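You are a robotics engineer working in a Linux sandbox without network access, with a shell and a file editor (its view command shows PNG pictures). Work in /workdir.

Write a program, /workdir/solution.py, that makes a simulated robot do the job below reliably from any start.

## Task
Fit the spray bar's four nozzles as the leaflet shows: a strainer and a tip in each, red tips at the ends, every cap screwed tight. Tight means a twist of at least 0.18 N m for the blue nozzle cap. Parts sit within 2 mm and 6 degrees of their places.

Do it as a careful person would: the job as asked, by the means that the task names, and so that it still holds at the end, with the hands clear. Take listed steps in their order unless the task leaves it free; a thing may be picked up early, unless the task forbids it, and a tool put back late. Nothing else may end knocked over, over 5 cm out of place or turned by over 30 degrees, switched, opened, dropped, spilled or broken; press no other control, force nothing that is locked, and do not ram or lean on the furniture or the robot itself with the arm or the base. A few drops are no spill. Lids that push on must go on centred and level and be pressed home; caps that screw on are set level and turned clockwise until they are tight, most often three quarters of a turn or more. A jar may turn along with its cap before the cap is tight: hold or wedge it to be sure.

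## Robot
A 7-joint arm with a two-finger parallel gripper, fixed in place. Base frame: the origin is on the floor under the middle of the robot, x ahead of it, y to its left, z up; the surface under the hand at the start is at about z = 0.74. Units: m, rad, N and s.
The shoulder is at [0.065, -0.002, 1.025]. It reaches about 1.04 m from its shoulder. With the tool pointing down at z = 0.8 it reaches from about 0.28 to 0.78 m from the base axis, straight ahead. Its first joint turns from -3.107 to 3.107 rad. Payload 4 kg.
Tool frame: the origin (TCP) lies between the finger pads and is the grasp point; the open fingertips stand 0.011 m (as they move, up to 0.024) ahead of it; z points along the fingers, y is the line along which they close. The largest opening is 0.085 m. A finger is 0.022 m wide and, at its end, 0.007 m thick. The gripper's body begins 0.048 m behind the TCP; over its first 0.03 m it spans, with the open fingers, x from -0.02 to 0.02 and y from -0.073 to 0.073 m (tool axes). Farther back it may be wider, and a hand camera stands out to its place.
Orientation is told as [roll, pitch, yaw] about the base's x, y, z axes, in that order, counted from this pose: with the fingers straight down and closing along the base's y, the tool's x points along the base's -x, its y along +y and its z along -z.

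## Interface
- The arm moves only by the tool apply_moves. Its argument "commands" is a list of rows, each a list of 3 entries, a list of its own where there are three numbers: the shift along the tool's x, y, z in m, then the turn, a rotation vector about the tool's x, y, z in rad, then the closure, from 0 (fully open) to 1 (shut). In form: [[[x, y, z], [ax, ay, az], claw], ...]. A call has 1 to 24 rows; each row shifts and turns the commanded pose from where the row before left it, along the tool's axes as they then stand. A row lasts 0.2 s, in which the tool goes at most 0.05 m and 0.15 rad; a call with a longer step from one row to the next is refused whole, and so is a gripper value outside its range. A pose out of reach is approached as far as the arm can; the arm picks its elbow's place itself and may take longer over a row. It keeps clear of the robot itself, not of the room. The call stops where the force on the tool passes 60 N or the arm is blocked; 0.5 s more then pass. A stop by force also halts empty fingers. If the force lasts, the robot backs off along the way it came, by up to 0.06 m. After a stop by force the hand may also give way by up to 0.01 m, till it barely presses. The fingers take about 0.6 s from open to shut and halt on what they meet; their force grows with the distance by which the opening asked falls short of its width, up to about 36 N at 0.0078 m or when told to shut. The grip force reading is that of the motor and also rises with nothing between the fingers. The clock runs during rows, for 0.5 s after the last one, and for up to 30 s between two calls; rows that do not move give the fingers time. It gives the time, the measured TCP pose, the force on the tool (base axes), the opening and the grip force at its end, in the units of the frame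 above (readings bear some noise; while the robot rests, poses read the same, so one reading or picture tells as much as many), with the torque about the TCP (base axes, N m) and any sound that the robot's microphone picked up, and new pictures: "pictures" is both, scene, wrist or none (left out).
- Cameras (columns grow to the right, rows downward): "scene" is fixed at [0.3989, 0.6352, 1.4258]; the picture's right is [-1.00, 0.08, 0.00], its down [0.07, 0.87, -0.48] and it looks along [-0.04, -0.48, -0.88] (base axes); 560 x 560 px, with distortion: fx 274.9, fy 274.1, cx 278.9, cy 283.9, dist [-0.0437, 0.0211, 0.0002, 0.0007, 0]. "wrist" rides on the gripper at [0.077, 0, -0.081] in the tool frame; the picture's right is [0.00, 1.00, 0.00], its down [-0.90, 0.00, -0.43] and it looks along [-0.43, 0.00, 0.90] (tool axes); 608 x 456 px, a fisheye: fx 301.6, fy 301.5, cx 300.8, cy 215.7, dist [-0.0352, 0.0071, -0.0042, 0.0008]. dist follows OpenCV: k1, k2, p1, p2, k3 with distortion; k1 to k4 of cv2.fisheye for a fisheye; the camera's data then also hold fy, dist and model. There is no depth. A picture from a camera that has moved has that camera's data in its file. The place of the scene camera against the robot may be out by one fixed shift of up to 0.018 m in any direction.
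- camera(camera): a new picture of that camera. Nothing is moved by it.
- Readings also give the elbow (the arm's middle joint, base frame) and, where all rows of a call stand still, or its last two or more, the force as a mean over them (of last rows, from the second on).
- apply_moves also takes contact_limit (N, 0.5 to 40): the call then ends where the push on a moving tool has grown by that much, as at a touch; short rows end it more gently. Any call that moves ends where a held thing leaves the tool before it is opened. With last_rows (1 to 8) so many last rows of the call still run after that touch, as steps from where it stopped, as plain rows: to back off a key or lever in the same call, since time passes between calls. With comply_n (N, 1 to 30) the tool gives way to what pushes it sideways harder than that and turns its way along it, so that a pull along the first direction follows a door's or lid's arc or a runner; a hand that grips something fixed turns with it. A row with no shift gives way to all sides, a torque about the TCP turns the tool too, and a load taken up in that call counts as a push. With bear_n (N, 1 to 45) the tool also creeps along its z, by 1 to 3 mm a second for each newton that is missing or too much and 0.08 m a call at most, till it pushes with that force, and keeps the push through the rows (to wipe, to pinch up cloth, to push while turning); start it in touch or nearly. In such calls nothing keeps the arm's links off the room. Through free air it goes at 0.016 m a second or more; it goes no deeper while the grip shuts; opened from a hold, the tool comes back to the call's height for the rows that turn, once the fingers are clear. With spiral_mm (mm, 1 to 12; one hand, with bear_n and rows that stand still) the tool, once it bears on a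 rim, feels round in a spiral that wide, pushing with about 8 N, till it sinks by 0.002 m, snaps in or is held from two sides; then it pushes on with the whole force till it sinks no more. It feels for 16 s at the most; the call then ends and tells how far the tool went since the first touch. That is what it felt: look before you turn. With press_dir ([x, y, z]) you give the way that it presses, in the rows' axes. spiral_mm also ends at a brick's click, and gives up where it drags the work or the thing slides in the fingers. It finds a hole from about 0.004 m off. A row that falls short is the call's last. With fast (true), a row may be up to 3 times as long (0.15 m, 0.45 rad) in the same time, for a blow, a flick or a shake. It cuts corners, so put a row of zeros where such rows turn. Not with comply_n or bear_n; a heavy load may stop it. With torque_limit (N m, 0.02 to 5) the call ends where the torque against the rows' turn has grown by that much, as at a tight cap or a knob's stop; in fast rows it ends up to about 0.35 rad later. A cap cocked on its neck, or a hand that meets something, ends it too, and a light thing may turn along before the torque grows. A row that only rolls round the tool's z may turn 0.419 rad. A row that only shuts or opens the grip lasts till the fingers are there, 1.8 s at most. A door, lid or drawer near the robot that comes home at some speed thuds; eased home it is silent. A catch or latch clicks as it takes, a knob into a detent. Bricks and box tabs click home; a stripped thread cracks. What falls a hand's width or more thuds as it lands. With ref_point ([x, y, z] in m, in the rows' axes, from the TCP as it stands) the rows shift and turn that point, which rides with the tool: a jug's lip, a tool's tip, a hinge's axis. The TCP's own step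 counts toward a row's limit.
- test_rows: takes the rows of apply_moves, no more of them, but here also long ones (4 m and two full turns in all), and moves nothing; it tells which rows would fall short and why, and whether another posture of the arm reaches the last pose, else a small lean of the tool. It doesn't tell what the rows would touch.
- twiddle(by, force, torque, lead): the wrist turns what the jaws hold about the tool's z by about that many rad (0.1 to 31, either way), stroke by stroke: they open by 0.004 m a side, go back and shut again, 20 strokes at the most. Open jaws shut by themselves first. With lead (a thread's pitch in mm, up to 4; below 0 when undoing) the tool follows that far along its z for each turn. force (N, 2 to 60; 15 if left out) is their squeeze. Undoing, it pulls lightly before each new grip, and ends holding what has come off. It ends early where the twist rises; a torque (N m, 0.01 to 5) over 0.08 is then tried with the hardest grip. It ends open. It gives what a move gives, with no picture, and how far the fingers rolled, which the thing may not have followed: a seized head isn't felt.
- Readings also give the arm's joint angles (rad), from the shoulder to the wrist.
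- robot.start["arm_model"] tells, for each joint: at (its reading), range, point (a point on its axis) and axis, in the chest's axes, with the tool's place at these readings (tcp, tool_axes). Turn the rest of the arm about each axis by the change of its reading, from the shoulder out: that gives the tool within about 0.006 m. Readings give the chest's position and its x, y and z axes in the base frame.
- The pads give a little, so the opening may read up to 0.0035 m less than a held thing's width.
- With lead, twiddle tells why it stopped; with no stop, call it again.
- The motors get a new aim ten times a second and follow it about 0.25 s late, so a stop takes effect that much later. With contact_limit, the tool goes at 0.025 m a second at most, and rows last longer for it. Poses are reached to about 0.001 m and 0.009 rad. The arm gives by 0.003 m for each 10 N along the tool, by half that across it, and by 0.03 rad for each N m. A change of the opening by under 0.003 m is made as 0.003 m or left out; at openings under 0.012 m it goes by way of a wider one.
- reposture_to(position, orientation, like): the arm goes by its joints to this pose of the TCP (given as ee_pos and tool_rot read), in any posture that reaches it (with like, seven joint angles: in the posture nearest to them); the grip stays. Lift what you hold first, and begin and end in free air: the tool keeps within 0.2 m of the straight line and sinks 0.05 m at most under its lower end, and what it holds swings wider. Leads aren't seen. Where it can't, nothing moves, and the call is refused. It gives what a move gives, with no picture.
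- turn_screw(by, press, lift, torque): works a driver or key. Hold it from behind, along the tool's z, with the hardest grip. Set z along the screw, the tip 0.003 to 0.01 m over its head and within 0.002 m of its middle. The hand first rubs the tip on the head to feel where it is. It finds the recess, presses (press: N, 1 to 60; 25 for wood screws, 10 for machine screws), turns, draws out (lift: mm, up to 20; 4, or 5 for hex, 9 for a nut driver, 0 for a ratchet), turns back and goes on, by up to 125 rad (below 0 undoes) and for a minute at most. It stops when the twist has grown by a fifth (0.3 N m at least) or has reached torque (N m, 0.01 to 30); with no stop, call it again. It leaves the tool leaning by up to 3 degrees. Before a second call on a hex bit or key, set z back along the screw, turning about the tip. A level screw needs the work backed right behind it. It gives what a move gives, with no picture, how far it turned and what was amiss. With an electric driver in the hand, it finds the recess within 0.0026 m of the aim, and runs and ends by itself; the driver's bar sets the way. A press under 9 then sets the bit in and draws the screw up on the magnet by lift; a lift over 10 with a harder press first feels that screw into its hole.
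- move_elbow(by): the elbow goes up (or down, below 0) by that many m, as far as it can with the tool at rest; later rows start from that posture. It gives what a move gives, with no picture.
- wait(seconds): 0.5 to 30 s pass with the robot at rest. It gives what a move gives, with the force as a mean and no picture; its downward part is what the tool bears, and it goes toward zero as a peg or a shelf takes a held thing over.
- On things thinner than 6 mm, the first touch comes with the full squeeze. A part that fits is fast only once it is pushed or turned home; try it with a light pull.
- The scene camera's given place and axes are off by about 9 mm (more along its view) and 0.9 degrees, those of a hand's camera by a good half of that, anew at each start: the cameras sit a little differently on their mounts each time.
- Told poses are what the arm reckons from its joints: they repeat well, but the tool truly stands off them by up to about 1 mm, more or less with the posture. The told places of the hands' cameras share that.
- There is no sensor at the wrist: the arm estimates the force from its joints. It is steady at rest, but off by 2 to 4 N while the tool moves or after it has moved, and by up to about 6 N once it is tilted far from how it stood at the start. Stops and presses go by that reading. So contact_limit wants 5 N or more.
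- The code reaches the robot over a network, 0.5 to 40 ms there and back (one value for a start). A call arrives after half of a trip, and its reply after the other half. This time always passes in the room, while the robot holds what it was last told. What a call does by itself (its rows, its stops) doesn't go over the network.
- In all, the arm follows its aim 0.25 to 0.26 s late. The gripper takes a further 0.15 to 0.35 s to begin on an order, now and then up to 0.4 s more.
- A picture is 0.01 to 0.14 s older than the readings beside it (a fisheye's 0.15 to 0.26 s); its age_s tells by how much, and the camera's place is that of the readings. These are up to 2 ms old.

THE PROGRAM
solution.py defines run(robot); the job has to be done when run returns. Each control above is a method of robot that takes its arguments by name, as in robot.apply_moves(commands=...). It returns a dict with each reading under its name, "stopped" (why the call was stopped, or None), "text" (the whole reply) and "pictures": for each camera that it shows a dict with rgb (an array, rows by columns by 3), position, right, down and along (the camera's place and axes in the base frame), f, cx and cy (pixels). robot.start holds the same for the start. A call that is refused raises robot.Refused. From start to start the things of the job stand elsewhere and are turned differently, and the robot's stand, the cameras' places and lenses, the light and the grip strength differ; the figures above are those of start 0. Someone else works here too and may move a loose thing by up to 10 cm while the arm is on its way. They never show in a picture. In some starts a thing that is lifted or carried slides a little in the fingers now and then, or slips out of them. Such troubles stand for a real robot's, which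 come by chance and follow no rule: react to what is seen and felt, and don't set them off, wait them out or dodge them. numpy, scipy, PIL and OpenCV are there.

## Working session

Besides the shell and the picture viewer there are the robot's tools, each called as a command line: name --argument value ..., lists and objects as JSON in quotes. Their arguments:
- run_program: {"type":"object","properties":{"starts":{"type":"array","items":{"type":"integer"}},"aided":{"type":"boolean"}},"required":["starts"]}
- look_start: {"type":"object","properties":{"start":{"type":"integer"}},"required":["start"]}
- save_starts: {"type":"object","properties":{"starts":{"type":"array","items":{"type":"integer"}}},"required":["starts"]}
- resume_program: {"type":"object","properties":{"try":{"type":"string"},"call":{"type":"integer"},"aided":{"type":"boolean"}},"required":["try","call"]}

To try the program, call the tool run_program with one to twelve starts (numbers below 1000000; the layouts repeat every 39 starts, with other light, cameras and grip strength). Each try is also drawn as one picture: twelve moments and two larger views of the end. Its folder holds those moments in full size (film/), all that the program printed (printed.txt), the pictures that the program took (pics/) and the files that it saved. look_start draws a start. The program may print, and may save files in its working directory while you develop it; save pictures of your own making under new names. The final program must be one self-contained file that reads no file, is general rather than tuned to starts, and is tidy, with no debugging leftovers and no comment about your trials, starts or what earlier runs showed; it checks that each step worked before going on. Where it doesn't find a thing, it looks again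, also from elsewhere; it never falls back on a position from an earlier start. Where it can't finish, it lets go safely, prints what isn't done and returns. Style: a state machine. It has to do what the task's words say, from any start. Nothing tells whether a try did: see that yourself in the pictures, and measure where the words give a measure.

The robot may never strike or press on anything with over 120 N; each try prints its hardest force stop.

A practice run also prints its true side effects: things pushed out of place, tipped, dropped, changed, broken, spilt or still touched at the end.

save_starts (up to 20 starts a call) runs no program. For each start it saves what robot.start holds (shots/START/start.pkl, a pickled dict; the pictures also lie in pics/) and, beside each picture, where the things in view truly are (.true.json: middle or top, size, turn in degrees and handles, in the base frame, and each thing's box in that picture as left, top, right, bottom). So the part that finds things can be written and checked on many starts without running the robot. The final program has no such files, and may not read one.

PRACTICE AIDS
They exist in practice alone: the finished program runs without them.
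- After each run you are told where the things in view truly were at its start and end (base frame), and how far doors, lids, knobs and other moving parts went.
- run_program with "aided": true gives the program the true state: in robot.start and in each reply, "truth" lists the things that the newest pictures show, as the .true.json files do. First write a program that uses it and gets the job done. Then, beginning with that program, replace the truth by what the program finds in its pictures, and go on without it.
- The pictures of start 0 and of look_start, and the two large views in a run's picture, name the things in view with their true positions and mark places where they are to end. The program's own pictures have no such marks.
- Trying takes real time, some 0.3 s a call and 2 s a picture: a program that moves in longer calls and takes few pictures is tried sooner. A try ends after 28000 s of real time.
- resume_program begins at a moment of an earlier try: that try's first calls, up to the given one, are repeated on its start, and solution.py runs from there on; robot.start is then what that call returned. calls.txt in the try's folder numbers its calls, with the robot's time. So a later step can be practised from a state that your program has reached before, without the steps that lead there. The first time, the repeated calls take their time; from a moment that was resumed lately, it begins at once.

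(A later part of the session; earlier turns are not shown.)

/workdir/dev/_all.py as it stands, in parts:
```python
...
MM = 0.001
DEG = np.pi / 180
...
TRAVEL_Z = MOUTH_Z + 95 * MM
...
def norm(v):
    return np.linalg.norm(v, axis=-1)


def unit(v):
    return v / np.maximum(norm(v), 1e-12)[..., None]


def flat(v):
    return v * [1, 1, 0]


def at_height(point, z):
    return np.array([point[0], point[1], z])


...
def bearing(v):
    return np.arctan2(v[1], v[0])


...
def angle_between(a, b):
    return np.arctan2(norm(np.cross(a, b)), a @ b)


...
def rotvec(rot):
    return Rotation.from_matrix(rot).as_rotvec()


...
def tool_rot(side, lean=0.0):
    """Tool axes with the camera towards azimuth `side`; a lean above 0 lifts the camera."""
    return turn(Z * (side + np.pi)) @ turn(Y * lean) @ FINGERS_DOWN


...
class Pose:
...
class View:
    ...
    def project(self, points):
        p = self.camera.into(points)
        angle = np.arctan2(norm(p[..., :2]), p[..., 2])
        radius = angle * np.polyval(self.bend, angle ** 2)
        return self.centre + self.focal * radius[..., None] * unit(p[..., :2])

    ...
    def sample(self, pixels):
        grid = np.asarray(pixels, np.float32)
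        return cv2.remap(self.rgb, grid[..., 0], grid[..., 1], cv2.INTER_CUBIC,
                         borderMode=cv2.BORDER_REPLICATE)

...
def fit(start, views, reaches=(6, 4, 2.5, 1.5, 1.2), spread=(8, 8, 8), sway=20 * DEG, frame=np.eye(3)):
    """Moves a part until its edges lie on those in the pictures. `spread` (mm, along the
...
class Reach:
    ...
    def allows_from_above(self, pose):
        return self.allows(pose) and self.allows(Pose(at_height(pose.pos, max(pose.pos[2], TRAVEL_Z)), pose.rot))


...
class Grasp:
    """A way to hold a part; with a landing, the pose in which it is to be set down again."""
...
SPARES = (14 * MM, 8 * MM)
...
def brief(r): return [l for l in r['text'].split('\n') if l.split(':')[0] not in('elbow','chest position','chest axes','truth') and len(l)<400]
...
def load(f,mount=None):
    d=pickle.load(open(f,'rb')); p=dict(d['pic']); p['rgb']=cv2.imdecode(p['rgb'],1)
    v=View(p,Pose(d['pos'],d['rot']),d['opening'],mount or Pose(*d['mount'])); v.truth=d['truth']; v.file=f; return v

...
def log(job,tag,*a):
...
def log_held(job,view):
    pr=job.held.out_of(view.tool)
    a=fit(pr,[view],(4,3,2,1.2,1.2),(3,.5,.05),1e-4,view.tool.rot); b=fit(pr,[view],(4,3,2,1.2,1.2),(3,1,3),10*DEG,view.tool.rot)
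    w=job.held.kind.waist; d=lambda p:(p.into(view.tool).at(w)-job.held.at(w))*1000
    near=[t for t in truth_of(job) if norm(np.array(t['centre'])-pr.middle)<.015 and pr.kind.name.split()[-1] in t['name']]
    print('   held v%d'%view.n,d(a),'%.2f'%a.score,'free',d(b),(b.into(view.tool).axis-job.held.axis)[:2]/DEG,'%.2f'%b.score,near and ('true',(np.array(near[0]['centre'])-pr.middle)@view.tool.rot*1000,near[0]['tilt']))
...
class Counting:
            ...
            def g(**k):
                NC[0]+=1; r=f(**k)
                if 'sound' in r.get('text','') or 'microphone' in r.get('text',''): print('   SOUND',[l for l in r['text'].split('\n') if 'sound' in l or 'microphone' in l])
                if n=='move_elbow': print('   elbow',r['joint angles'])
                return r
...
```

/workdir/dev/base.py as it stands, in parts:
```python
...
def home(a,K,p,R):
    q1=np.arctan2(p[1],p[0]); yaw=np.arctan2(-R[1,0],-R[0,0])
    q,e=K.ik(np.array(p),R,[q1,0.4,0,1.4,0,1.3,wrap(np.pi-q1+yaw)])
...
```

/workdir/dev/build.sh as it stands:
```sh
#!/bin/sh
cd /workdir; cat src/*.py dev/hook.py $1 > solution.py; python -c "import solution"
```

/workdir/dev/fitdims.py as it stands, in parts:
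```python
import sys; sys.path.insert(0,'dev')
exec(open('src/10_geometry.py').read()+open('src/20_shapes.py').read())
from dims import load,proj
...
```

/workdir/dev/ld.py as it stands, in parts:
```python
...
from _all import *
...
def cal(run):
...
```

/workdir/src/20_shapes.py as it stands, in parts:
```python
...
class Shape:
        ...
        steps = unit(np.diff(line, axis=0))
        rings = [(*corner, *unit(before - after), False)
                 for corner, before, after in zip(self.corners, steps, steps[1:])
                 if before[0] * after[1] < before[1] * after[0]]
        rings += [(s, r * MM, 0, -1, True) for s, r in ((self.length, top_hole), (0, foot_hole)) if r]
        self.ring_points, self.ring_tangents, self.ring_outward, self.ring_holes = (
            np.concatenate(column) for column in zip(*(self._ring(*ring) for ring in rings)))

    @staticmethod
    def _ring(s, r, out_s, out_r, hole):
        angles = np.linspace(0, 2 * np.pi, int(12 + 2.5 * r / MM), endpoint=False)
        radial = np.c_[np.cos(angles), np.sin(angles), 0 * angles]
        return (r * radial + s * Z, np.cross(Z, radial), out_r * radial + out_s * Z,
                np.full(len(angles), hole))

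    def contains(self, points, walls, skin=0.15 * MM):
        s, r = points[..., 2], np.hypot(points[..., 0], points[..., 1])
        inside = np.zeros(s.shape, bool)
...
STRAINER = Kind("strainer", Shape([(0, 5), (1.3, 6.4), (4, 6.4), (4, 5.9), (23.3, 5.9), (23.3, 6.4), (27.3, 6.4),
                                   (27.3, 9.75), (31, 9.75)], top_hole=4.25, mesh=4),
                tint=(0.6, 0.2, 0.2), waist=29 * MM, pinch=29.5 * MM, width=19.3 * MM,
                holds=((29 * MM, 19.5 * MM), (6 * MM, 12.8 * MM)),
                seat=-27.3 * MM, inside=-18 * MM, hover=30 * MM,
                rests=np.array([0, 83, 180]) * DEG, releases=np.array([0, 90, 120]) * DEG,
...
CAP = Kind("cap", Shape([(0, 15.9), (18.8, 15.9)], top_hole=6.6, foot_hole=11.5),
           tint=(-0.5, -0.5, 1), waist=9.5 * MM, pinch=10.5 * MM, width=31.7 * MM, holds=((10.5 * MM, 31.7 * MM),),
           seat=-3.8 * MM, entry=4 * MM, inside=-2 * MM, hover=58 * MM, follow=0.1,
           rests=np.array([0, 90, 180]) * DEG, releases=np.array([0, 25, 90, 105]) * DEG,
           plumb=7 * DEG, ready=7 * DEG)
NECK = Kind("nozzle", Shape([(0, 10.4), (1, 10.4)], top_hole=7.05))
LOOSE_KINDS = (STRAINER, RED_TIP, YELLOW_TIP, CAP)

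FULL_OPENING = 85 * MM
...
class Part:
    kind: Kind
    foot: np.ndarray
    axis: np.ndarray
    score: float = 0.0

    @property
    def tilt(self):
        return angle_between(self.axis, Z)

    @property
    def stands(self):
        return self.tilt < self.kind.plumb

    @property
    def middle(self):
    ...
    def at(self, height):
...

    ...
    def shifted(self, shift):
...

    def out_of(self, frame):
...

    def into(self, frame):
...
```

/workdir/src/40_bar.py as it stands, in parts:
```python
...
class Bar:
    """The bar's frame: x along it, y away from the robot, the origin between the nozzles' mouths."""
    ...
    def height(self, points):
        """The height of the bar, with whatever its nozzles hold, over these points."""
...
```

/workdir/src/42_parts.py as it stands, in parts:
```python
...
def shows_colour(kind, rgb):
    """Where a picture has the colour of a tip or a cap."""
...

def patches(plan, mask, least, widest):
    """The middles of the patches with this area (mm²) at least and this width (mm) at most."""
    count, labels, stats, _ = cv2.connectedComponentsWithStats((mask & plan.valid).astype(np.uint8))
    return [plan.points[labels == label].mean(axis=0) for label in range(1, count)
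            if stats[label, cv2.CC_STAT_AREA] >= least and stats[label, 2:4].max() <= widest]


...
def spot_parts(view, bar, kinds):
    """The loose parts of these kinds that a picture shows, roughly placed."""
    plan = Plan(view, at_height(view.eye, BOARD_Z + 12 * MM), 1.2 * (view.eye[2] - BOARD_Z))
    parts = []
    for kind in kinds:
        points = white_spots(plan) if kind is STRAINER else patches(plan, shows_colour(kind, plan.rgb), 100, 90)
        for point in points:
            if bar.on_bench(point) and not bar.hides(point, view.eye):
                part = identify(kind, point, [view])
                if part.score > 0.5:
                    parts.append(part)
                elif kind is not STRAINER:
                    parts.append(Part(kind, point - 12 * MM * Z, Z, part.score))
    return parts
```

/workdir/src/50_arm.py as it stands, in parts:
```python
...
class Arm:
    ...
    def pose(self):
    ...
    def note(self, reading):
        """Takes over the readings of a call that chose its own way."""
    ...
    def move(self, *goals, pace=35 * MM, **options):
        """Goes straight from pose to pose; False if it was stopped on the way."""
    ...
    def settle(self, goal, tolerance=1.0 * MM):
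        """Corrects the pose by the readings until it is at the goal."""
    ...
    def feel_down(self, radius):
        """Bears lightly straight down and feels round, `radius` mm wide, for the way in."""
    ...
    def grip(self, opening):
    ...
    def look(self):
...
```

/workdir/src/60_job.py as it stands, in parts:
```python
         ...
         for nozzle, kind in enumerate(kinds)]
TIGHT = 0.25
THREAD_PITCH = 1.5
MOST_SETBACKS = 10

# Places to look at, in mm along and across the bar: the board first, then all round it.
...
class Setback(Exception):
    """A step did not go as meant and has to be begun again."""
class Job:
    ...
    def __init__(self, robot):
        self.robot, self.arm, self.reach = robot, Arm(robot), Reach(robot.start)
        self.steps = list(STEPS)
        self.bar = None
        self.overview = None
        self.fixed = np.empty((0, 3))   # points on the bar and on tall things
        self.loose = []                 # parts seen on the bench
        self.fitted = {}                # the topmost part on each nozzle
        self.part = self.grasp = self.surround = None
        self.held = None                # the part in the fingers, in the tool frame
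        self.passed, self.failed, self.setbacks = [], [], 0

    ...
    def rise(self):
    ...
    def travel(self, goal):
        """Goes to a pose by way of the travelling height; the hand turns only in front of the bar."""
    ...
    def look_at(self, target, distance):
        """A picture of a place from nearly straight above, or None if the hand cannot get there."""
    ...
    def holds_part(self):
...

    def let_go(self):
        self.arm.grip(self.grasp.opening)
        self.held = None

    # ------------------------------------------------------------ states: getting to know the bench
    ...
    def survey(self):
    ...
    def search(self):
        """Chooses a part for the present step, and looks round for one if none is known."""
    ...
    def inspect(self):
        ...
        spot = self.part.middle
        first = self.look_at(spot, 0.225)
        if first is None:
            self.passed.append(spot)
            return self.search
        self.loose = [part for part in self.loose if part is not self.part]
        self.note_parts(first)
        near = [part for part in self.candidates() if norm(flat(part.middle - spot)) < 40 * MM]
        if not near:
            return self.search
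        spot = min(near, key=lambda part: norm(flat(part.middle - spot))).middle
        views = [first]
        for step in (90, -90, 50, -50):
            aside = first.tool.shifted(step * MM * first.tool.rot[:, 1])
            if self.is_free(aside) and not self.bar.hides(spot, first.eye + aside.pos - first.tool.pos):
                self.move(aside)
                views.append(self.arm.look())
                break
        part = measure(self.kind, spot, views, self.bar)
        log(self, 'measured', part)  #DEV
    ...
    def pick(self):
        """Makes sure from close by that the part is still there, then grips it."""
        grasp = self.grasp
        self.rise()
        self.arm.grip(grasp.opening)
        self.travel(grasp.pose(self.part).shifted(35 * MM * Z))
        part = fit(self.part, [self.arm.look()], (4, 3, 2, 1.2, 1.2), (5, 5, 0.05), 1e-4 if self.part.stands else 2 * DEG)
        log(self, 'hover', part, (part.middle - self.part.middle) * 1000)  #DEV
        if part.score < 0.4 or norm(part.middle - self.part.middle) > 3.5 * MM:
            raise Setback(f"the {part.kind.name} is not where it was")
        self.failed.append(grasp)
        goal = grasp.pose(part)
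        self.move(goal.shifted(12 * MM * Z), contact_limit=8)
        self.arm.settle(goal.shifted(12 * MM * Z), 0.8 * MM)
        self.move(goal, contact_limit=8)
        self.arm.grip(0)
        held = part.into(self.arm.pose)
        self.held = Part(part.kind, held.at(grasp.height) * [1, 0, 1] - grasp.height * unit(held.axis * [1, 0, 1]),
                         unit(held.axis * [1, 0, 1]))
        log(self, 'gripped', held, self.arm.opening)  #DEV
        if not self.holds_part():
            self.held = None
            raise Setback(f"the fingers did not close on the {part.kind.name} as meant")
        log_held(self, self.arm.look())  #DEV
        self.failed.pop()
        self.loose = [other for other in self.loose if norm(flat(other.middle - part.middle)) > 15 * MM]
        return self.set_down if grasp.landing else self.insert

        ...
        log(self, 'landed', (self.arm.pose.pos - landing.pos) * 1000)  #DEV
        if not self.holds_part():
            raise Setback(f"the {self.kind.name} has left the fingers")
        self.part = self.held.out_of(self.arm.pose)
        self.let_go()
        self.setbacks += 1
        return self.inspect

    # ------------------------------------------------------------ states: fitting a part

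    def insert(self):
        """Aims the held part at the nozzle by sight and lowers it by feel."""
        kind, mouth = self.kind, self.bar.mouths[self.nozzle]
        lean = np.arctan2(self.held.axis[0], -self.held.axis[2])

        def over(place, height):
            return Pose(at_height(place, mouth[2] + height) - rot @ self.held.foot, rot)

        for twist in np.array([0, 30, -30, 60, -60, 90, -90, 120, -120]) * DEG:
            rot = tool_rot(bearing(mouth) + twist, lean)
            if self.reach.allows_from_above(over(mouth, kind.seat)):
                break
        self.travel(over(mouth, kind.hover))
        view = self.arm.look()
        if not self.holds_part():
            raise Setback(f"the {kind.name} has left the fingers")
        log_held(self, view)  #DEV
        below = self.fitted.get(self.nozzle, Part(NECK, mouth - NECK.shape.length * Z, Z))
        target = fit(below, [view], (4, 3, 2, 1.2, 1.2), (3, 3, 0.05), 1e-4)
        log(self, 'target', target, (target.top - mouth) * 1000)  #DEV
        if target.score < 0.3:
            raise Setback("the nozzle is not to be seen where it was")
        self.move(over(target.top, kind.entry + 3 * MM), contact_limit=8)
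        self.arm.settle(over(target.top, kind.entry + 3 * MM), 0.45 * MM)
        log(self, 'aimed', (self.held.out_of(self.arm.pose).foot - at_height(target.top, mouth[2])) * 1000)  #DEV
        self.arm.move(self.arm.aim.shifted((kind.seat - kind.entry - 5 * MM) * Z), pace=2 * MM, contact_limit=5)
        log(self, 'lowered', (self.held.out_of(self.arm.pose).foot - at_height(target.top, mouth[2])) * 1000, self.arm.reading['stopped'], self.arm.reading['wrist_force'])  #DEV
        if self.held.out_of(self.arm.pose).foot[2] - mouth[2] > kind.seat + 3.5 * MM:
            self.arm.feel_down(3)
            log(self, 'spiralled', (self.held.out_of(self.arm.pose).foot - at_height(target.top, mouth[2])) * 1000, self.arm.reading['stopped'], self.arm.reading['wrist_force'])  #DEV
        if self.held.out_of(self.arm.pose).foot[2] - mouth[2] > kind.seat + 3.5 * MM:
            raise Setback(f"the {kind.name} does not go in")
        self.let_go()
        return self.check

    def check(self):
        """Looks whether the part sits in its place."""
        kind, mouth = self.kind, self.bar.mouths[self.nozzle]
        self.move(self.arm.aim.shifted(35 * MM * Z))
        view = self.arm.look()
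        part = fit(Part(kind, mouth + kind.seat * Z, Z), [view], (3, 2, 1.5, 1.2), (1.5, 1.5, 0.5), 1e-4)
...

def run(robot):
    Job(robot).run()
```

resume_program --try "011_start5" --call 477 --aided true

```text
start 5: the program ran to its end; ended at 1046 s after 30 calls; force stops 0; side effects: none; picture: runs/012_start5/film.png
truly, at the start (base frame, m): grey spray bar middle [0.498, 0.389, 0.786], turned -45.0 degrees; nozzle strainer middle [0.23, 0.547, 0.761], turned -45.0 degrees; red spray tip middle [0.264, 0.368, 0.757], turned 178.0 degrees; nozzle strainer middle [0.233, 0.646, 0.748], turned -163.0 degrees; yellow spray tip middle [0.424, 0.344, 0.754], turned -177.0 degrees; nozzle strainer middle [0.315, 0.508, 0.761], turned -54.0 degrees; yellow spray tip middle [0.411, 0.204, 0.757], turned -170.0 degrees; nozzle strainer middle [0.315, 0.555, 0.761], turned -45.0 degrees; red spray tip middle [0.379, 0.388, 0.754], turned 153.0 degrees; blue nozzle cap middle [0.625, 0.191, 0.755], turned 130.0 degrees; blue nozzle cap middle [0.662, 0.122, 0.755], turned -45.0 degrees; blue nozzle cap middle [0.702, 0.254, 0.755], turned -38.0 degrees; blue nozzle cap middle [0.742, 0.2, 0.755], turned -92.0 degrees; spray bar kit board middle [0.458, 0.351, 0.749], turned -45.0 degrees
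truly, at the end (base frame, m): grey spray bar middle [0.498, 0.39, 0.786], turned -45.0 degrees; nozzle strainer middle [0.529, 0.359, 0.814], turned -71.0 degrees; red spray tip middle [0.4, 0.485, 0.835], turned 166.0 degrees; yellow spray tip middle [0.529, 0.359, 0.835], turned -130.0 degrees; yellow spray tip middle [0.464, 0.423, 0.835], turned 28.0 degrees; nozzle strainer middle [0.464, 0.422, 0.814], turned -105.0 degrees; red spray tip middle [0.593, 0.296, 0.835], turned -80.0 degrees; blue nozzle cap middle [0.401, 0.485, 0.826], turned 119.0 degrees; blue nozzle cap middle [0.702, 0.254, 0.755], turned -38.0 degrees; spray bar kit board middle [0.458, 0.351, 0.749], turned -45.0 degrees; spray bar leaflet middle [0.622, 0.643, 0.873], turned -38.0 degrees
[0.4  0.49 0.88]
at [399.6 486.  845.4] F [-0.8, 0.6, -0.6] T [-0.03, -0.05, -0.23] w 0.0469 0.0 stop: None t 909.1
([(125.0, [0.816, 0.835])], [(-45.0, [0.498, 0.39, 0.786])])
shut [400.  486.  845.8] F [0.5, 1.2, -0.7] T [-0.12, 0.11, -0.33] w 0.0313 22.9 stop: None t 911.2
roll 0.01 rot -1.663 T [-0.08, 0.15, -0.17] None []
roll 0.01 rot -1.672 T [-0.08, 0.16, -0.17] None []
roll 0.01 rot -1.684 T [0.02, -0.02, -0.18] None []
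roll 0.01 rot -1.693 T [0.02, -0.03, -0.19] None []
roll 0.01 rot -1.702 T [-0.14, 0.1, -0.2] None []
roll 0.01 rot -1.712 T [-0.05, 0.12, -0.05] None []
roll 0.01 rot -1.718 T [-0.02, 0.07, 0.08] None []
roll 0.01 rot -1.731 T [-0.01, -0.04, -0.01] None []
([(125.0, [0.816, 0.835])], [(-45.0, [0.498, 0.39, 0.786])])
roll -0.015 rot -1.730 T [-0.02, 0.12, -0.38] None []
roll -0.015 rot -1.714 T [0.11, 0.18, -0.5] None []
roll -0.015 rot -1.698 T [0.06, 0.05, -0.38] None []
open [400.  486.  845.8] F [0.3, 0.4, 0.1] T [0.05, 0.06, -0.17] w 0.0459 0.1 stop: None t 925.4
([(127.0, [0.816, 0.835])], [(-45.0, [0.498, 0.39, 0.786])])
0.25 ['clock: 938.5', 'tool_rot: [-0.004, 0.0, -1.728]', 'torque: [-0.08, 0.13, -0.13]', 'fingers rolled: 0.035', 'strokes: 2', 'stopped: the twist at the wrist rose to the torque asked for']
([(126.0, [0.816, 0.835])], [(-45.0, [0.498, 0.39, 0.786])])
0.35 ['clock: 951.5', 'tool_rot: [-0.003, -0.002, -1.789]', 'torque: [-0.34, -0.14, -0.16]', 'fingers rolled: 0.017', 'strokes: 2', 'stopped: the twist at the wrist rose to the torque asked for']
([(123.0, [0.816, 0.835])], [(-45.0, [0.498, 0.39, 0.786])])
0.5 ['clock: 963.5', 'tool_rot: [0.005, -0.004, 1.491]', 'torque: [-0.2, 0.03, -0.16]', 'fingers rolled: 3.002', 'strokes: 2']
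([(121.0, [0.816, 0.835])], [(-45.0, [0.498, 0.39, 0.786])])
0.7 ['clock: 991.9', 'tool_rot: [0.007, -0.012, 1.647]', 'torque: [-0.21, 0.15, -0.15]', 'fingers rolled: 3.002', 'strokes: 3']
([(120.0, [0.816, 0.835])], [(-45.0, [0.498, 0.39, 0.786])])
1.0 ['clock: 1017.8', 'tool_rot: [0.007, -0.016, 1.789]', 'torque: [-0.23, 0.11, -0.18]', 'fingers rolled: 3.002', 'strokes: 3']
([(119.0, [0.816, 0.835])], [(-45.0, [0.498, 0.39, 0.786])])
1.5 ['clock: 1044.8', 'tool_rot: [0.002, -0.026, 1.931]', 'torque: [-0.12, -0.12, -0.24]', 'fingers rolled: 3.002', 'strokes: 3']
([(119.0, [0.816, 0.835])], [(-45.0, [0.498, 0.39, 0.786])])
```

```bash
cd /workdir && python - <<'E'
s=open('src/60_job.py').read()
def between(a,b): return s[s.index(a):s.index(b)]
s=s.replace("TIGHT = 0.25\nTHREAD_PITCH = 1.5\nMOST_SETBACKS = 10\n","""TIGHT, FIRM = 0.25, 0.35    # N m: the twist that has to be felt, and that of the last turn
THREAD_PITCH = 2.0          # mm
CAP_DOWN = -7 * MM          # the foot of a cap that is screwed home is lower than this over the mouth
MOST_SETBACKS = 12          # in one step
""")
s=s.replace(between("        self.fitted = {}","    @property\n    def kind"),'''        self.axes = {}                  # each nozzle's mouth as seen from close by
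        self.fitted = {}                # the topmost part on each nozzle
        self.part = self.grasp = self.surround = None
        self.taken_at = None            # the hand's pose when it gripped the part
        self.held = None                # the part in the fingers, in the tool frame
        self.mark = None                # the same as the camera first saw it
        self.passed = []                # places at which no part could be taken in this step
        self.failed = []                # grasps that went wrong in this step
        self.setbacks = 0

    def run(self):
        state = self.find_bar
        while state and self.setbacks < MOST_SETBACKS:
            log(self, state.__name__)  #DEV
            try:
                state = state()
            except (Setback, self.robot.Refused) as setback:
                print(f"Setback: {setback}")
                self.setbacks += 1
                state = self.recover
        self.wind_up()

''')
s=s.replace('''    def let_go(self):
        self.arm.grip(self.grasp.opening)
        self.held = None
''','''    def sight_held(self, view, spread=(3, 1, 3), sway=10 * DEG):
        """The held part as a picture shows it, in the tool frame."""
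        return fit(self.held.out_of(view.tool), [view], (5, 3, 2, 1.2, 1.2), spread, sway, view.tool.rot).into(view.tool)

    def let_go(self):
        self.arm.grip(self.grasp.opening)
        self.held = None

    def underneath(self):
        """What the part of the present step is to sit on."""
        return self.fitted.get(self.nozzle, Part(NECK, self.bar.mouths[self.nozzle] - NECK.shape.length * Z, Z))
''')
s=s.replace('''        if not near:
            return self.search
''','''        if not near:
            self.passed.append(spot)
            return self.search
''')
s=s.replace(between("        held = part.into(self.arm.pose)","    # ------------------------------------------------------------ states: fitting a part"),'''        self.taken_at = self.arm.pose
        held = part.into(self.taken_at)
        axis = unit(held.axis * [1, 0, 1])
        self.held = Part(part.kind, held.at(grasp.height) * [1, 0, 1] - grasp.height * axis, axis)
        log(self, 'gripped', held, self.arm.opening, self.arm.reading['grasp_force'])  #DEV
        if not self.holds_part():
            self.held = None
            raise Setback(f"the fingers did not close on the {part.kind.name} as meant")
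        view = self.arm.look()
        log_held(self, view)  #DEV
        seen = self.sight_held(view, (3, 0.5, 0.05), 1e-4)
        if seen.score > 0.4:
            self.held = self.held.shifted((seen.foot - self.held.foot) * X)
        self.mark = self.sight_held(view)
        self.failed.pop()
        self.loose = [other for other in self.loose if norm(flat(other.middle - part.middle)) > 15 * MM]
        return self.set_down if grasp.landing else self.insert

    def set_down(self):
        """Puts the part on the board in a better pose, or else back where it was, to be taken anew."""
        landing = self.grasp.landing or self.taken_at
        self.travel(landing.shifted(15 * MM * Z))
        self.arm.move(landing.shifted(-1.5 * MM * Z), pace=2 * MM, contact_limit=5)
        log(self, 'landed', (self.arm.pose.pos - landing.pos) * 1000)  #DEV
        if not self.holds_part():
            raise Setback(f"the {self.kind.name} has left the fingers")
        self.part = self.held.out_of(self.arm.pose)
        self.let_go()
        self.setbacks += 1
        return self.inspect

''')
s=s.replace(between("    def insert(self):","def run(robot):"),'''    def insert(self):
        """Aims the held part at the nozzle by sight and lowers it by feel."""
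        kind, mouth = self.kind, self.bar.mouths[self.nozzle]
        lean = np.arctan2(self.held.axis[0], -self.held.axis[2])

        def over(place, height):
            return Pose(at_height(place, mouth[2] + height) - rot @ self.held.foot, rot)

        def is_in():
            return self.held.out_of(self.arm.pose).foot[2] - mouth[2] < kind.inside

        for twist in np.array([0, 30, -30, 60, -60, 90, -90, 120, -120]) * DEG:
            rot = tool_rot(bearing(mouth) + twist, lean)
            if self.reach.allows_from_above(over(mouth, kind.seat)):
                break
        self.travel(over(mouth, 0).shifted(-kind.hover * rot[:, 2]))
        view = self.arm.look()
        if not self.holds_part():
            raise Setback(f"the {kind.name} has left the fingers")
        log_held(self, view)  #DEV
        if not self.follow_slide(view):
            print(f"The {kind.name} has slid in the fingers and is taken anew.")
            return self.set_down
        below = self.underneath()
        target = fit(below, [view], (4, 3, 2, 1.2, 1.2), (3, 3, 0.05), 1e-4)
        log(self, 'target', target, (target.top - mouth) * 1000)  #DEV
        if target.score < 0.3:
            raise Setback("the nozzle is not to be seen where it was")
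        if below.kind is NECK:
            self.axes[self.nozzle] = aim = target.top
        else:
            aim = target.top - (1 - kind.follow) * (below.top - self.axes[self.nozzle])
        self.move(over(aim, kind.hover * np.cos(lean)), over(aim, kind.entry + 3 * MM), contact_limit=8)
        self.arm.settle(over(aim, kind.entry + 3 * MM), 0.45 * MM)
        log(self, 'aimed', (self.held.out_of(self.arm.pose).foot - at_height(aim, mouth[2])) * 1000)  #DEV
        self.arm.move(self.arm.aim.shifted((kind.seat - kind.entry - 5 * MM) * Z), pace=2 * MM, contact_limit=5)
        log(self, 'lowered', (self.held.out_of(self.arm.pose).foot - at_height(aim, mouth[2])) * 1000, self.arm.reading['stopped'], self.arm.reading['wrist_force'])  #DEV
        if self.holds_part() and not is_in():
            self.arm.feel_down(3)
            log(self, 'spiralled', (self.held.out_of(self.arm.pose).foot - at_height(aim, mouth[2])) * 1000, self.arm.reading['stopped'], self.arm.reading['wrist_force'])  #DEV
        if self.holds_part() and not is_in():
            print(f"The {kind.name} does not go in and is taken anew.")
            return self.set_down
        self.let_go()
        return self.check

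    def follow_slide(self, view):
        """Allows for a small slide of the part in the fingers; False after a large one."""
        now = self.sight_held(view)
        slide = (now.at(self.grasp.height) - self.mark.at(self.grasp.height)) * [1, 0, 1]
        log(self, 'slide', slide * 1000, angle_between(now.axis, self.mark.axis) / DEG, now.score, self.mark.score)  #DEV
        if now.score < 0.4 * self.mark.score or norm(slide) > 4 * MM or angle_between(now.axis, self.mark.axis) > self.kind.plumb:
            return False
        if norm(np.cross(slide, unit(now.middle - self.arm.mount.pos))) > 0.6 * MM:
            self.held, self.mark = self.held.shifted(slide), now
        return True

    def check(self):
        """Looks whether the part sits in its place, if need be a second time from straight above."""
        kind, below = self.kind, self.underneath()
        axis = self.axes.get(self.nozzle, self.bar.mouths[self.nozzle])
        for from_above in (False, True):
            if from_above:
                view = self.look_at(axis, 0.19)
            else:
                self.move(self.arm.aim.shifted(35 * MM * Z))
                view = self.arm.look()
            part, bare = (fit(guess, [view], (3, 2, 1.5, 1.2), (1.5, 1.5, 0.05), 1e-4)
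                          for guess in (Part(kind, axis + kind.seat * Z, Z), below))
            log(self, 'seated', part, (part.foot - axis) * 1000, 'bare', bare.score)  #DEV
            if part.score > max(0.4, 0.9 * bare.score) and norm(flat(part.foot - axis)) < 2.2 * MM:
                self.fitted[self.nozzle] = part
                return self.tighten if kind is CAP else self.next_step
        self.setbacks += 1
        return self.search

    def tighten(self):
        """Screws the cap down until the twist has risen, and looks whether it is home."""
        axis = self.axes[self.nozzle]
        cap = self.fitted[self.nozzle]
        goal = Grasp(bearing(axis), 0.0, CAP.pinch, CAP.width).pose(Part(CAP, at_height(axis, cap.foot[2]), Z))
        self.arm.grip(CAP.width + SPARES[0])
        if norm(rotvec(self.arm.aim.rot.T @ goal.rot)) < 0.1 and norm(flat(self.arm.aim.pos - goal.pos)) < 4 * MM:
            self.move(goal, contact_limit=12)
        else:
            self.travel(goal)
        self.arm.settle(goal, 0.6 * MM)
        tight = self.arm.screw(24, TIGHT)
        log(self, 'twiddle', brief(self.arm.reading))  #DEV
        if tight:
            self.arm.screw(1, FIRM)
            log(self, 'twiddle', brief(self.arm.reading))  #DEV
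        self.arm.grip(CAP.width + SPARES[0])
        self.move(self.arm.aim.shifted(35 * MM * Z))
        view = self.arm.look()
        self.fitted[self.nozzle] = cap = max(
            (fit(Part(CAP, axis + (CAP.seat - depth) * Z, Z), [view], (3, 2, 1.5, 1.2), (0.1, 0.1, 3), 1e-4)
             for depth in (0, 3 * MM, 6 * MM)), key=lambda part: part.score)
        log(self, 'tight', cap, (cap.foot - axis) * 1000)  #DEV
        if tight and cap.foot[2] - axis[2] < CAP_DOWN:
            return self.next_step
        raise Setback("the cap is not yet tight")

    def next_step(self):
        self.steps.pop(0)
        self.passed, self.failed, self.setbacks = [], [], 0
        return self.search if self.steps else None

    # ------------------------------------------------------------ states: setbacks and the end

    def recover(self):
        """Gets the hand clear, then takes the step up again where it stands."""
        if self.bar is None:
            return self.find_bar
        if self.holds_part():
            self.rise()
            return self.set_down if self.grasp.landing or self.setbacks % 3 == 0 else self.insert
        lost_over_bar = self.held is not None and self.bar.height(self.arm.pose.pos) > 0
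        self.held = None
        self.arm.grip(max(self.arm.opening, self.grasp.opening) if self.grasp else FULL_OPENING)
        self.rise()
        if self.underneath().kind is CAP:
            return self.tighten
        return self.check if lost_over_bar else self.search

    def wind_up(self):
        """Leaves the hand empty and clear, and says how far the job has come."""
        try:
            if self.holds_part():
                self.set_down()
            self.move(self.arm.aim.shifted(max(TRAVEL_Z + 60 * MM - self.arm.aim.pos[2], 0) * Z))
        except (Setback, self.robot.Refused) as setback:
            print(f"Setback: {setback}")
        if self.steps:
            print("Not done: " + ", ".join(f"{kind.name} on nozzle {nozzle + 1}" for kind, nozzle in self.steps))
        else:
            print("All four nozzles are fitted and their caps are tight.")


''')
open('src/60_job.py','w').write(s)
s=open('src/50_arm.py').read()
s=s.replace('''    @staticmethod
    def arc(''','''    def screw(self, by, torque):
        """Turns what is between the fingers clockwise; True if the twist rose to the torque."""
        self.note(self.robot.twiddle(by=by, force=30, torque=torque, lead=THREAD_PITCH / MM))
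        return "torque asked" in (self.reading["stopped"] or "")

    @staticmethod
    def arc(''')
open('src/50_arm.py','w').write(s)
s=open('src/60_job.py').read()
s=s.replace("THREAD_PITCH = 2.0          # mm\n","")
open('src/60_job.py','w').write(s)
s=open('src/20_shapes.py').read()
s=s.replace("LOOSE_KINDS =","THREAD_PITCH = 2 * MM\nLOOSE_KINDS =")
open('src/20_shapes.py','w').write(s)
E
cat > dev/t_check.py <<'E'
import sys,time; sys.path.insert(0,'dev')
from ld import *
import re
for run in sys.argv[1:]:
    L=open(run+'/printed.txt').read(); m=re.search(r'bar \[(.*?)\] (\S+)',L); bar=Bar(np.array(m[1].split(),float)/1e3,float(m[2])*DEG)
    for f in sorted(glob.glob(run+'/v*_insert.pkl')+glob.glob(run+'/v*_check.pkl')+glob.glob(run+'/v*_tighten.pkl')):
        v=load(f); i=norm(flat(bar.mouths-v.tool.pos)).argmin(); mo=bar.mouths[i]
        G=[Part(NECK,mo-MM*Z,Z)]+[Part(k,mo+k.seat*Z,Z) for k in LOOSE_KINDS]
        out=' '.join('%s %.2f'%(g.kind.name[:4],fit(g,[v],(3,2,1.5,1.2),(1.5,1.5,.05),1e-4).score) for g in G)
        if 'tighten' in f or 'check' in f:
            c=max((fit(Part(CAP,mo+(CAP.seat-d)*Z,Z),[v],(3,2,1.5,1.2),(.1,.1,3),1e-4) for d in (0,.003,.006)),key=lambda p:p.score)
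            if c.score>.4: out+=' capz %s %.2f'%((c.foot-mo)*1e3,c.score)
        print(os.path.basename(f),i,out)
E
python dev/t_check.py runs/011_start5; dev/build.sh
```

```text
v017_insert.pkl 0 nozz 0.82 stra 0.17 red  0.01 yell 0.00 cap 0.02
v018_check.pkl 0 nozz 0.46 stra 0.77 red  0.09 yell 0.00 cap 0.01
v023_insert.pkl 1 nozz 0.78 stra 0.16 red  0.01 yell 0.00 cap 0.03
v024_check.pkl 1 nozz 0.54 stra 0.78 red  0.09 yell 0.01 cap 0.02
v029_insert.pkl 2 nozz 0.82 stra 0.16 red  0.01 yell 0.00 cap 0.03
v030_check.pkl 2 nozz 0.52 stra 0.83 red  0.09 yell 0.01 cap 0.02
v043_insert.pkl 3 nozz 0.78 stra 0.21 red  0.01 yell 0.00 cap 0.03
v044_check.pkl 3 nozz 0.54 stra 0.76 red  0.07 yell 0.00 cap 0.02
v049_insert.pkl 0 nozz 0.47 stra 0.80 red  0.16 yell 0.06 cap 0.03
v050_check.pkl 0 nozz 0.50 stra 0.21 red  0.96 yell 0.87 cap 0.13
v063_insert.pkl 1 nozz 0.48 stra 0.74 red  0.08 yell 0.02 cap 0.03
v064_check.pkl 1 nozz 0.46 stra 0.28 red  0.96 yell 0.95 cap 0.04
v077_insert.pkl 2 nozz 0.50 stra 0.82 red  0.12 yell 0.08 cap 0.04
v078_check.pkl 2 nozz 0.45 stra 0.36 red  0.96 yell 0.96 cap 0.05
v087_insert.pkl 3 nozz 0.51 stra 0.72 red  0.11 yell 0.07 cap 0.02
v088_check.pkl 3 nozz 0.51 stra 0.36 red  0.94 yell 0.84 cap 0.17
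v095_insert.pkl 0 nozz 0.54 stra 0.38 red  0.96 yell 0.81 cap 0.11
v096_check.pkl 0 nozz 0.18 stra 0.20 red  0.32 yell 0.32 cap 0.82 capz [ 0.05 -0.08 -4.24] 0.82
v097_tighten.pkl 0 nozz 0.11 stra 0.14 red  0.36 yell 0.36 cap 0.36 capz [ -0.03   0.02 -10.77] 0.80
v102_insert.pkl 1 nozz 0.53 stra 0.36 red  0.95 yell 0.96 cap 0.06
v103_check.pkl 1 nozz 0.13 stra 0.22 red  0.38 yell 0.37 cap 0.77 capz [-0.09  0.06 -5.59] 0.82
v104_tighten.pkl 1 nozz 0.23 stra 0.13 red  0.35 yell 0.36 cap 0.33 capz [ -0.04   0.03 -11.1 ] 0.77
v109_insert.pkl 2 nozz 0.53 stra 0.50 red  0.66 yell 0.72 cap 0.07
v110_check.pkl 2 nozz 0.16 stra 0.12 red  0.26 yell 0.26 cap 0.68 capz [-0.08  0.08 -5.54] 0.71
v111_tighten.pkl 2 nozz 0.15 stra 0.10 red  0.36 yell 0.37 cap 0.25 capz [ -0.06   0.1  -11.22] 0.65
v116_insert.pkl 3 nozz 0.52 stra 0.48 red  0.66 yell 0.64 cap 0.08
v117_check.pkl 3 nozz 0.17 stra 0.10 red  0.27 yell 0.26 cap 0.80 capz [-0.07 -0.02 -3.91] 0.79
v118_tighten.pkl 3 nozz 0.16 stra 0.10 red  0.34 yell 0.35 cap 0.33 capz [ -0.05   0.03 -10.52] 0.81
```

```bash
cd /workdir && python - <<'E'
s=open('src/42_parts.py').read()
s=s.replace('''def patches(''','''def has_its_colour(part, view):
    pixels = view.project((part.rims + part.at(part.kind.waist)) / 2 * 1.0)
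    return part.kind is STRAINER or shows_colour(part.kind, view.sample(pixels[None])).mean() > 0.3


def patches(''').replace(" / 2 * 1.0)"," / 2)")
open('src/42_parts.py','w').write(s)
s=open('src/60_job.py').read()
s=s.replace("        if part.score > 0.5:\n            self.part, self.surround","        if part.score > 0.5 and has_its_colour(part, first):\n            self.part, self.surround")
open('src/60_job.py','w').write(s)
E
python - <<'E'
import sys,time; sys.path.insert(0,'/workdir/dev')
from ld import *
for s in (5,29,13):
    mount,bar=cal(f'/workdir/runs/010_start{s}')
    for f in sorted(glob.glob(f'/workdir/runs/010_start{s}/v*survey.pkl')):
        v=load(f); t=time.time(); P=spot_parts(v,bar,LOOSE_KINDS)
        print(s,'%.1fs'%(time.time()-t),[(p.kind.name[:3],round(float(p.score),2),int(p.tilt/DEG),round(float(shows_colour(p.kind,v.sample(v.project((p.rims+p.at(p.kind.waist))/2)[None])).mean()),2) if p.kind is not STRAINER else '') for p in P])
E
dev/build.sh
```

```text
5 2.0s [('str', 0.97, 8, ''), ('str', 0.89, 4, ''), ('str', 0.97, 6, ''), ('str', 0.83, 75, ''), ('str', 0.82, 76, ''), ('red', 0.97, 1, 1.0), ('red', 0.92, 109, 1.0), ('yel', 0.95, 83, 1.0), ('yel', 0.82, 109, 1.0), ('cap', 0.99, 2, 1.0)]
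5 2.2s [('str', 0.95, 5, ''), ('str', 0.95, 4, ''), ('str', 0.96, 4, ''), ('str', 0.56, 76, ''), ('str', 0.56, 76, ''), ('red', 0.97, 1, 1.0), ('red', 0.92, 111, 1.0), ('yel', 0.96, 1, 1.0), ('yel', 0.87, 113, 1.0), ('cap', 0.95, 2, 1.0), ('cap', 0.93, 0, 1.0), ('cap', 0.95, 3, 1.0), ('cap', 0.94, 3, 1.0)]
5 1.7s [('red', 0.97, 1, 1.0), ('red', 0.86, 110, 1.0), ('yel', 0.96, 1, 1.0), ('yel', 0.87, 107, 1.0), ('cap', 0.98, 0, 0.75), ('cap', 0.95, 4, 0.77), ('cap', 0.95, 2, 0.82), ('cap', 0.93, 3, 0.84)]
29 1.8s [('str', 0.69, 19, ''), ('str', 0.94, 10, ''), ('str', 0.93, 11, ''), ('str', 0.95, 6, ''), ('str', 0.93, 8, ''), ('red', 0.97, 1, 1.0), ('red', 0.97, 3, 1.0), ('yel', 0.94, 2, 1.0), ('yel', 0.94, 88, 1.0), ('cap', 0.96, 9, 1.0)]
29 1.4s [('str', 0.9, 8, ''), ('str', 0.92, 6, ''), ('str', 0.88, 3, ''), ('str', 0.91, 178, ''), ('red', 0.97, 30, 1.0), ('red', 0.98, 1, 1.0), ('yel', 0.96, 2, 1.0), ('yel', 0.96, 33, 1.0), ('cap', 0.92, 4, 1.0), ('cap', 0.92, 3, 1.0), ('cap', 0.92, 1, 0.94), ('cap', 0.91, 4, 1.0)]
29 0.9s [('red', 0.96, 0, 1.0), ('red', 0.97, 83, 1.0), ('yel', 0.97, 0, 1.0), ('yel', 0.96, 5, 1.0), ('cap', 0.95, 2, 0.76), ('cap', 0.93, 4, 0.76), ('cap', 0.89, 10, 0.78), ('cap', 0.9, 1, 0.98)]
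13 1.8s [('str', 0.96, 9, ''), ('str', 0.9, 3, ''), ('str', 0.96, 11, ''), ('str', 0.96, 9, ''), ('red', 0.97, 3, 1.0), ('red', 0.97, 106, 1.0), ('yel', 0.77, 43, 1.0), ('yel', 0.89, 111, 1.0), ('cap', 0.92, 6, 1.0)]
13 2.0s [('str', 0.96, 5, ''), ('str', 0.96, 4, ''), ('str', 0.96, 6, ''), ('str', 0.93, 3, ''), ('red', 0.97, 31, 1.0), ('red', 0.95, 17, 1.0), ('yel', 0.89, 110, 1.0), ('cap', 0.93, 2, 1.0), ('cap', 0.95, 4, 1.0), ('cap', 0.91, 1, 0.87), ('cap', 0.94, 1, 1.0)]
13 1.7s [('str', 0.95, 177, ''), ('red', 0.98, 2, 1.0), ('red', 0.95, 8, 1.0), ('yel', 0.84, 51, 1.0), ('cap', 0.96, 0, 0.78), ('cap', 0.95, 3, 0.72), ('cap', 0.89, 10, 0.77), ('cap', 0.92, 5, 0.32)]
```

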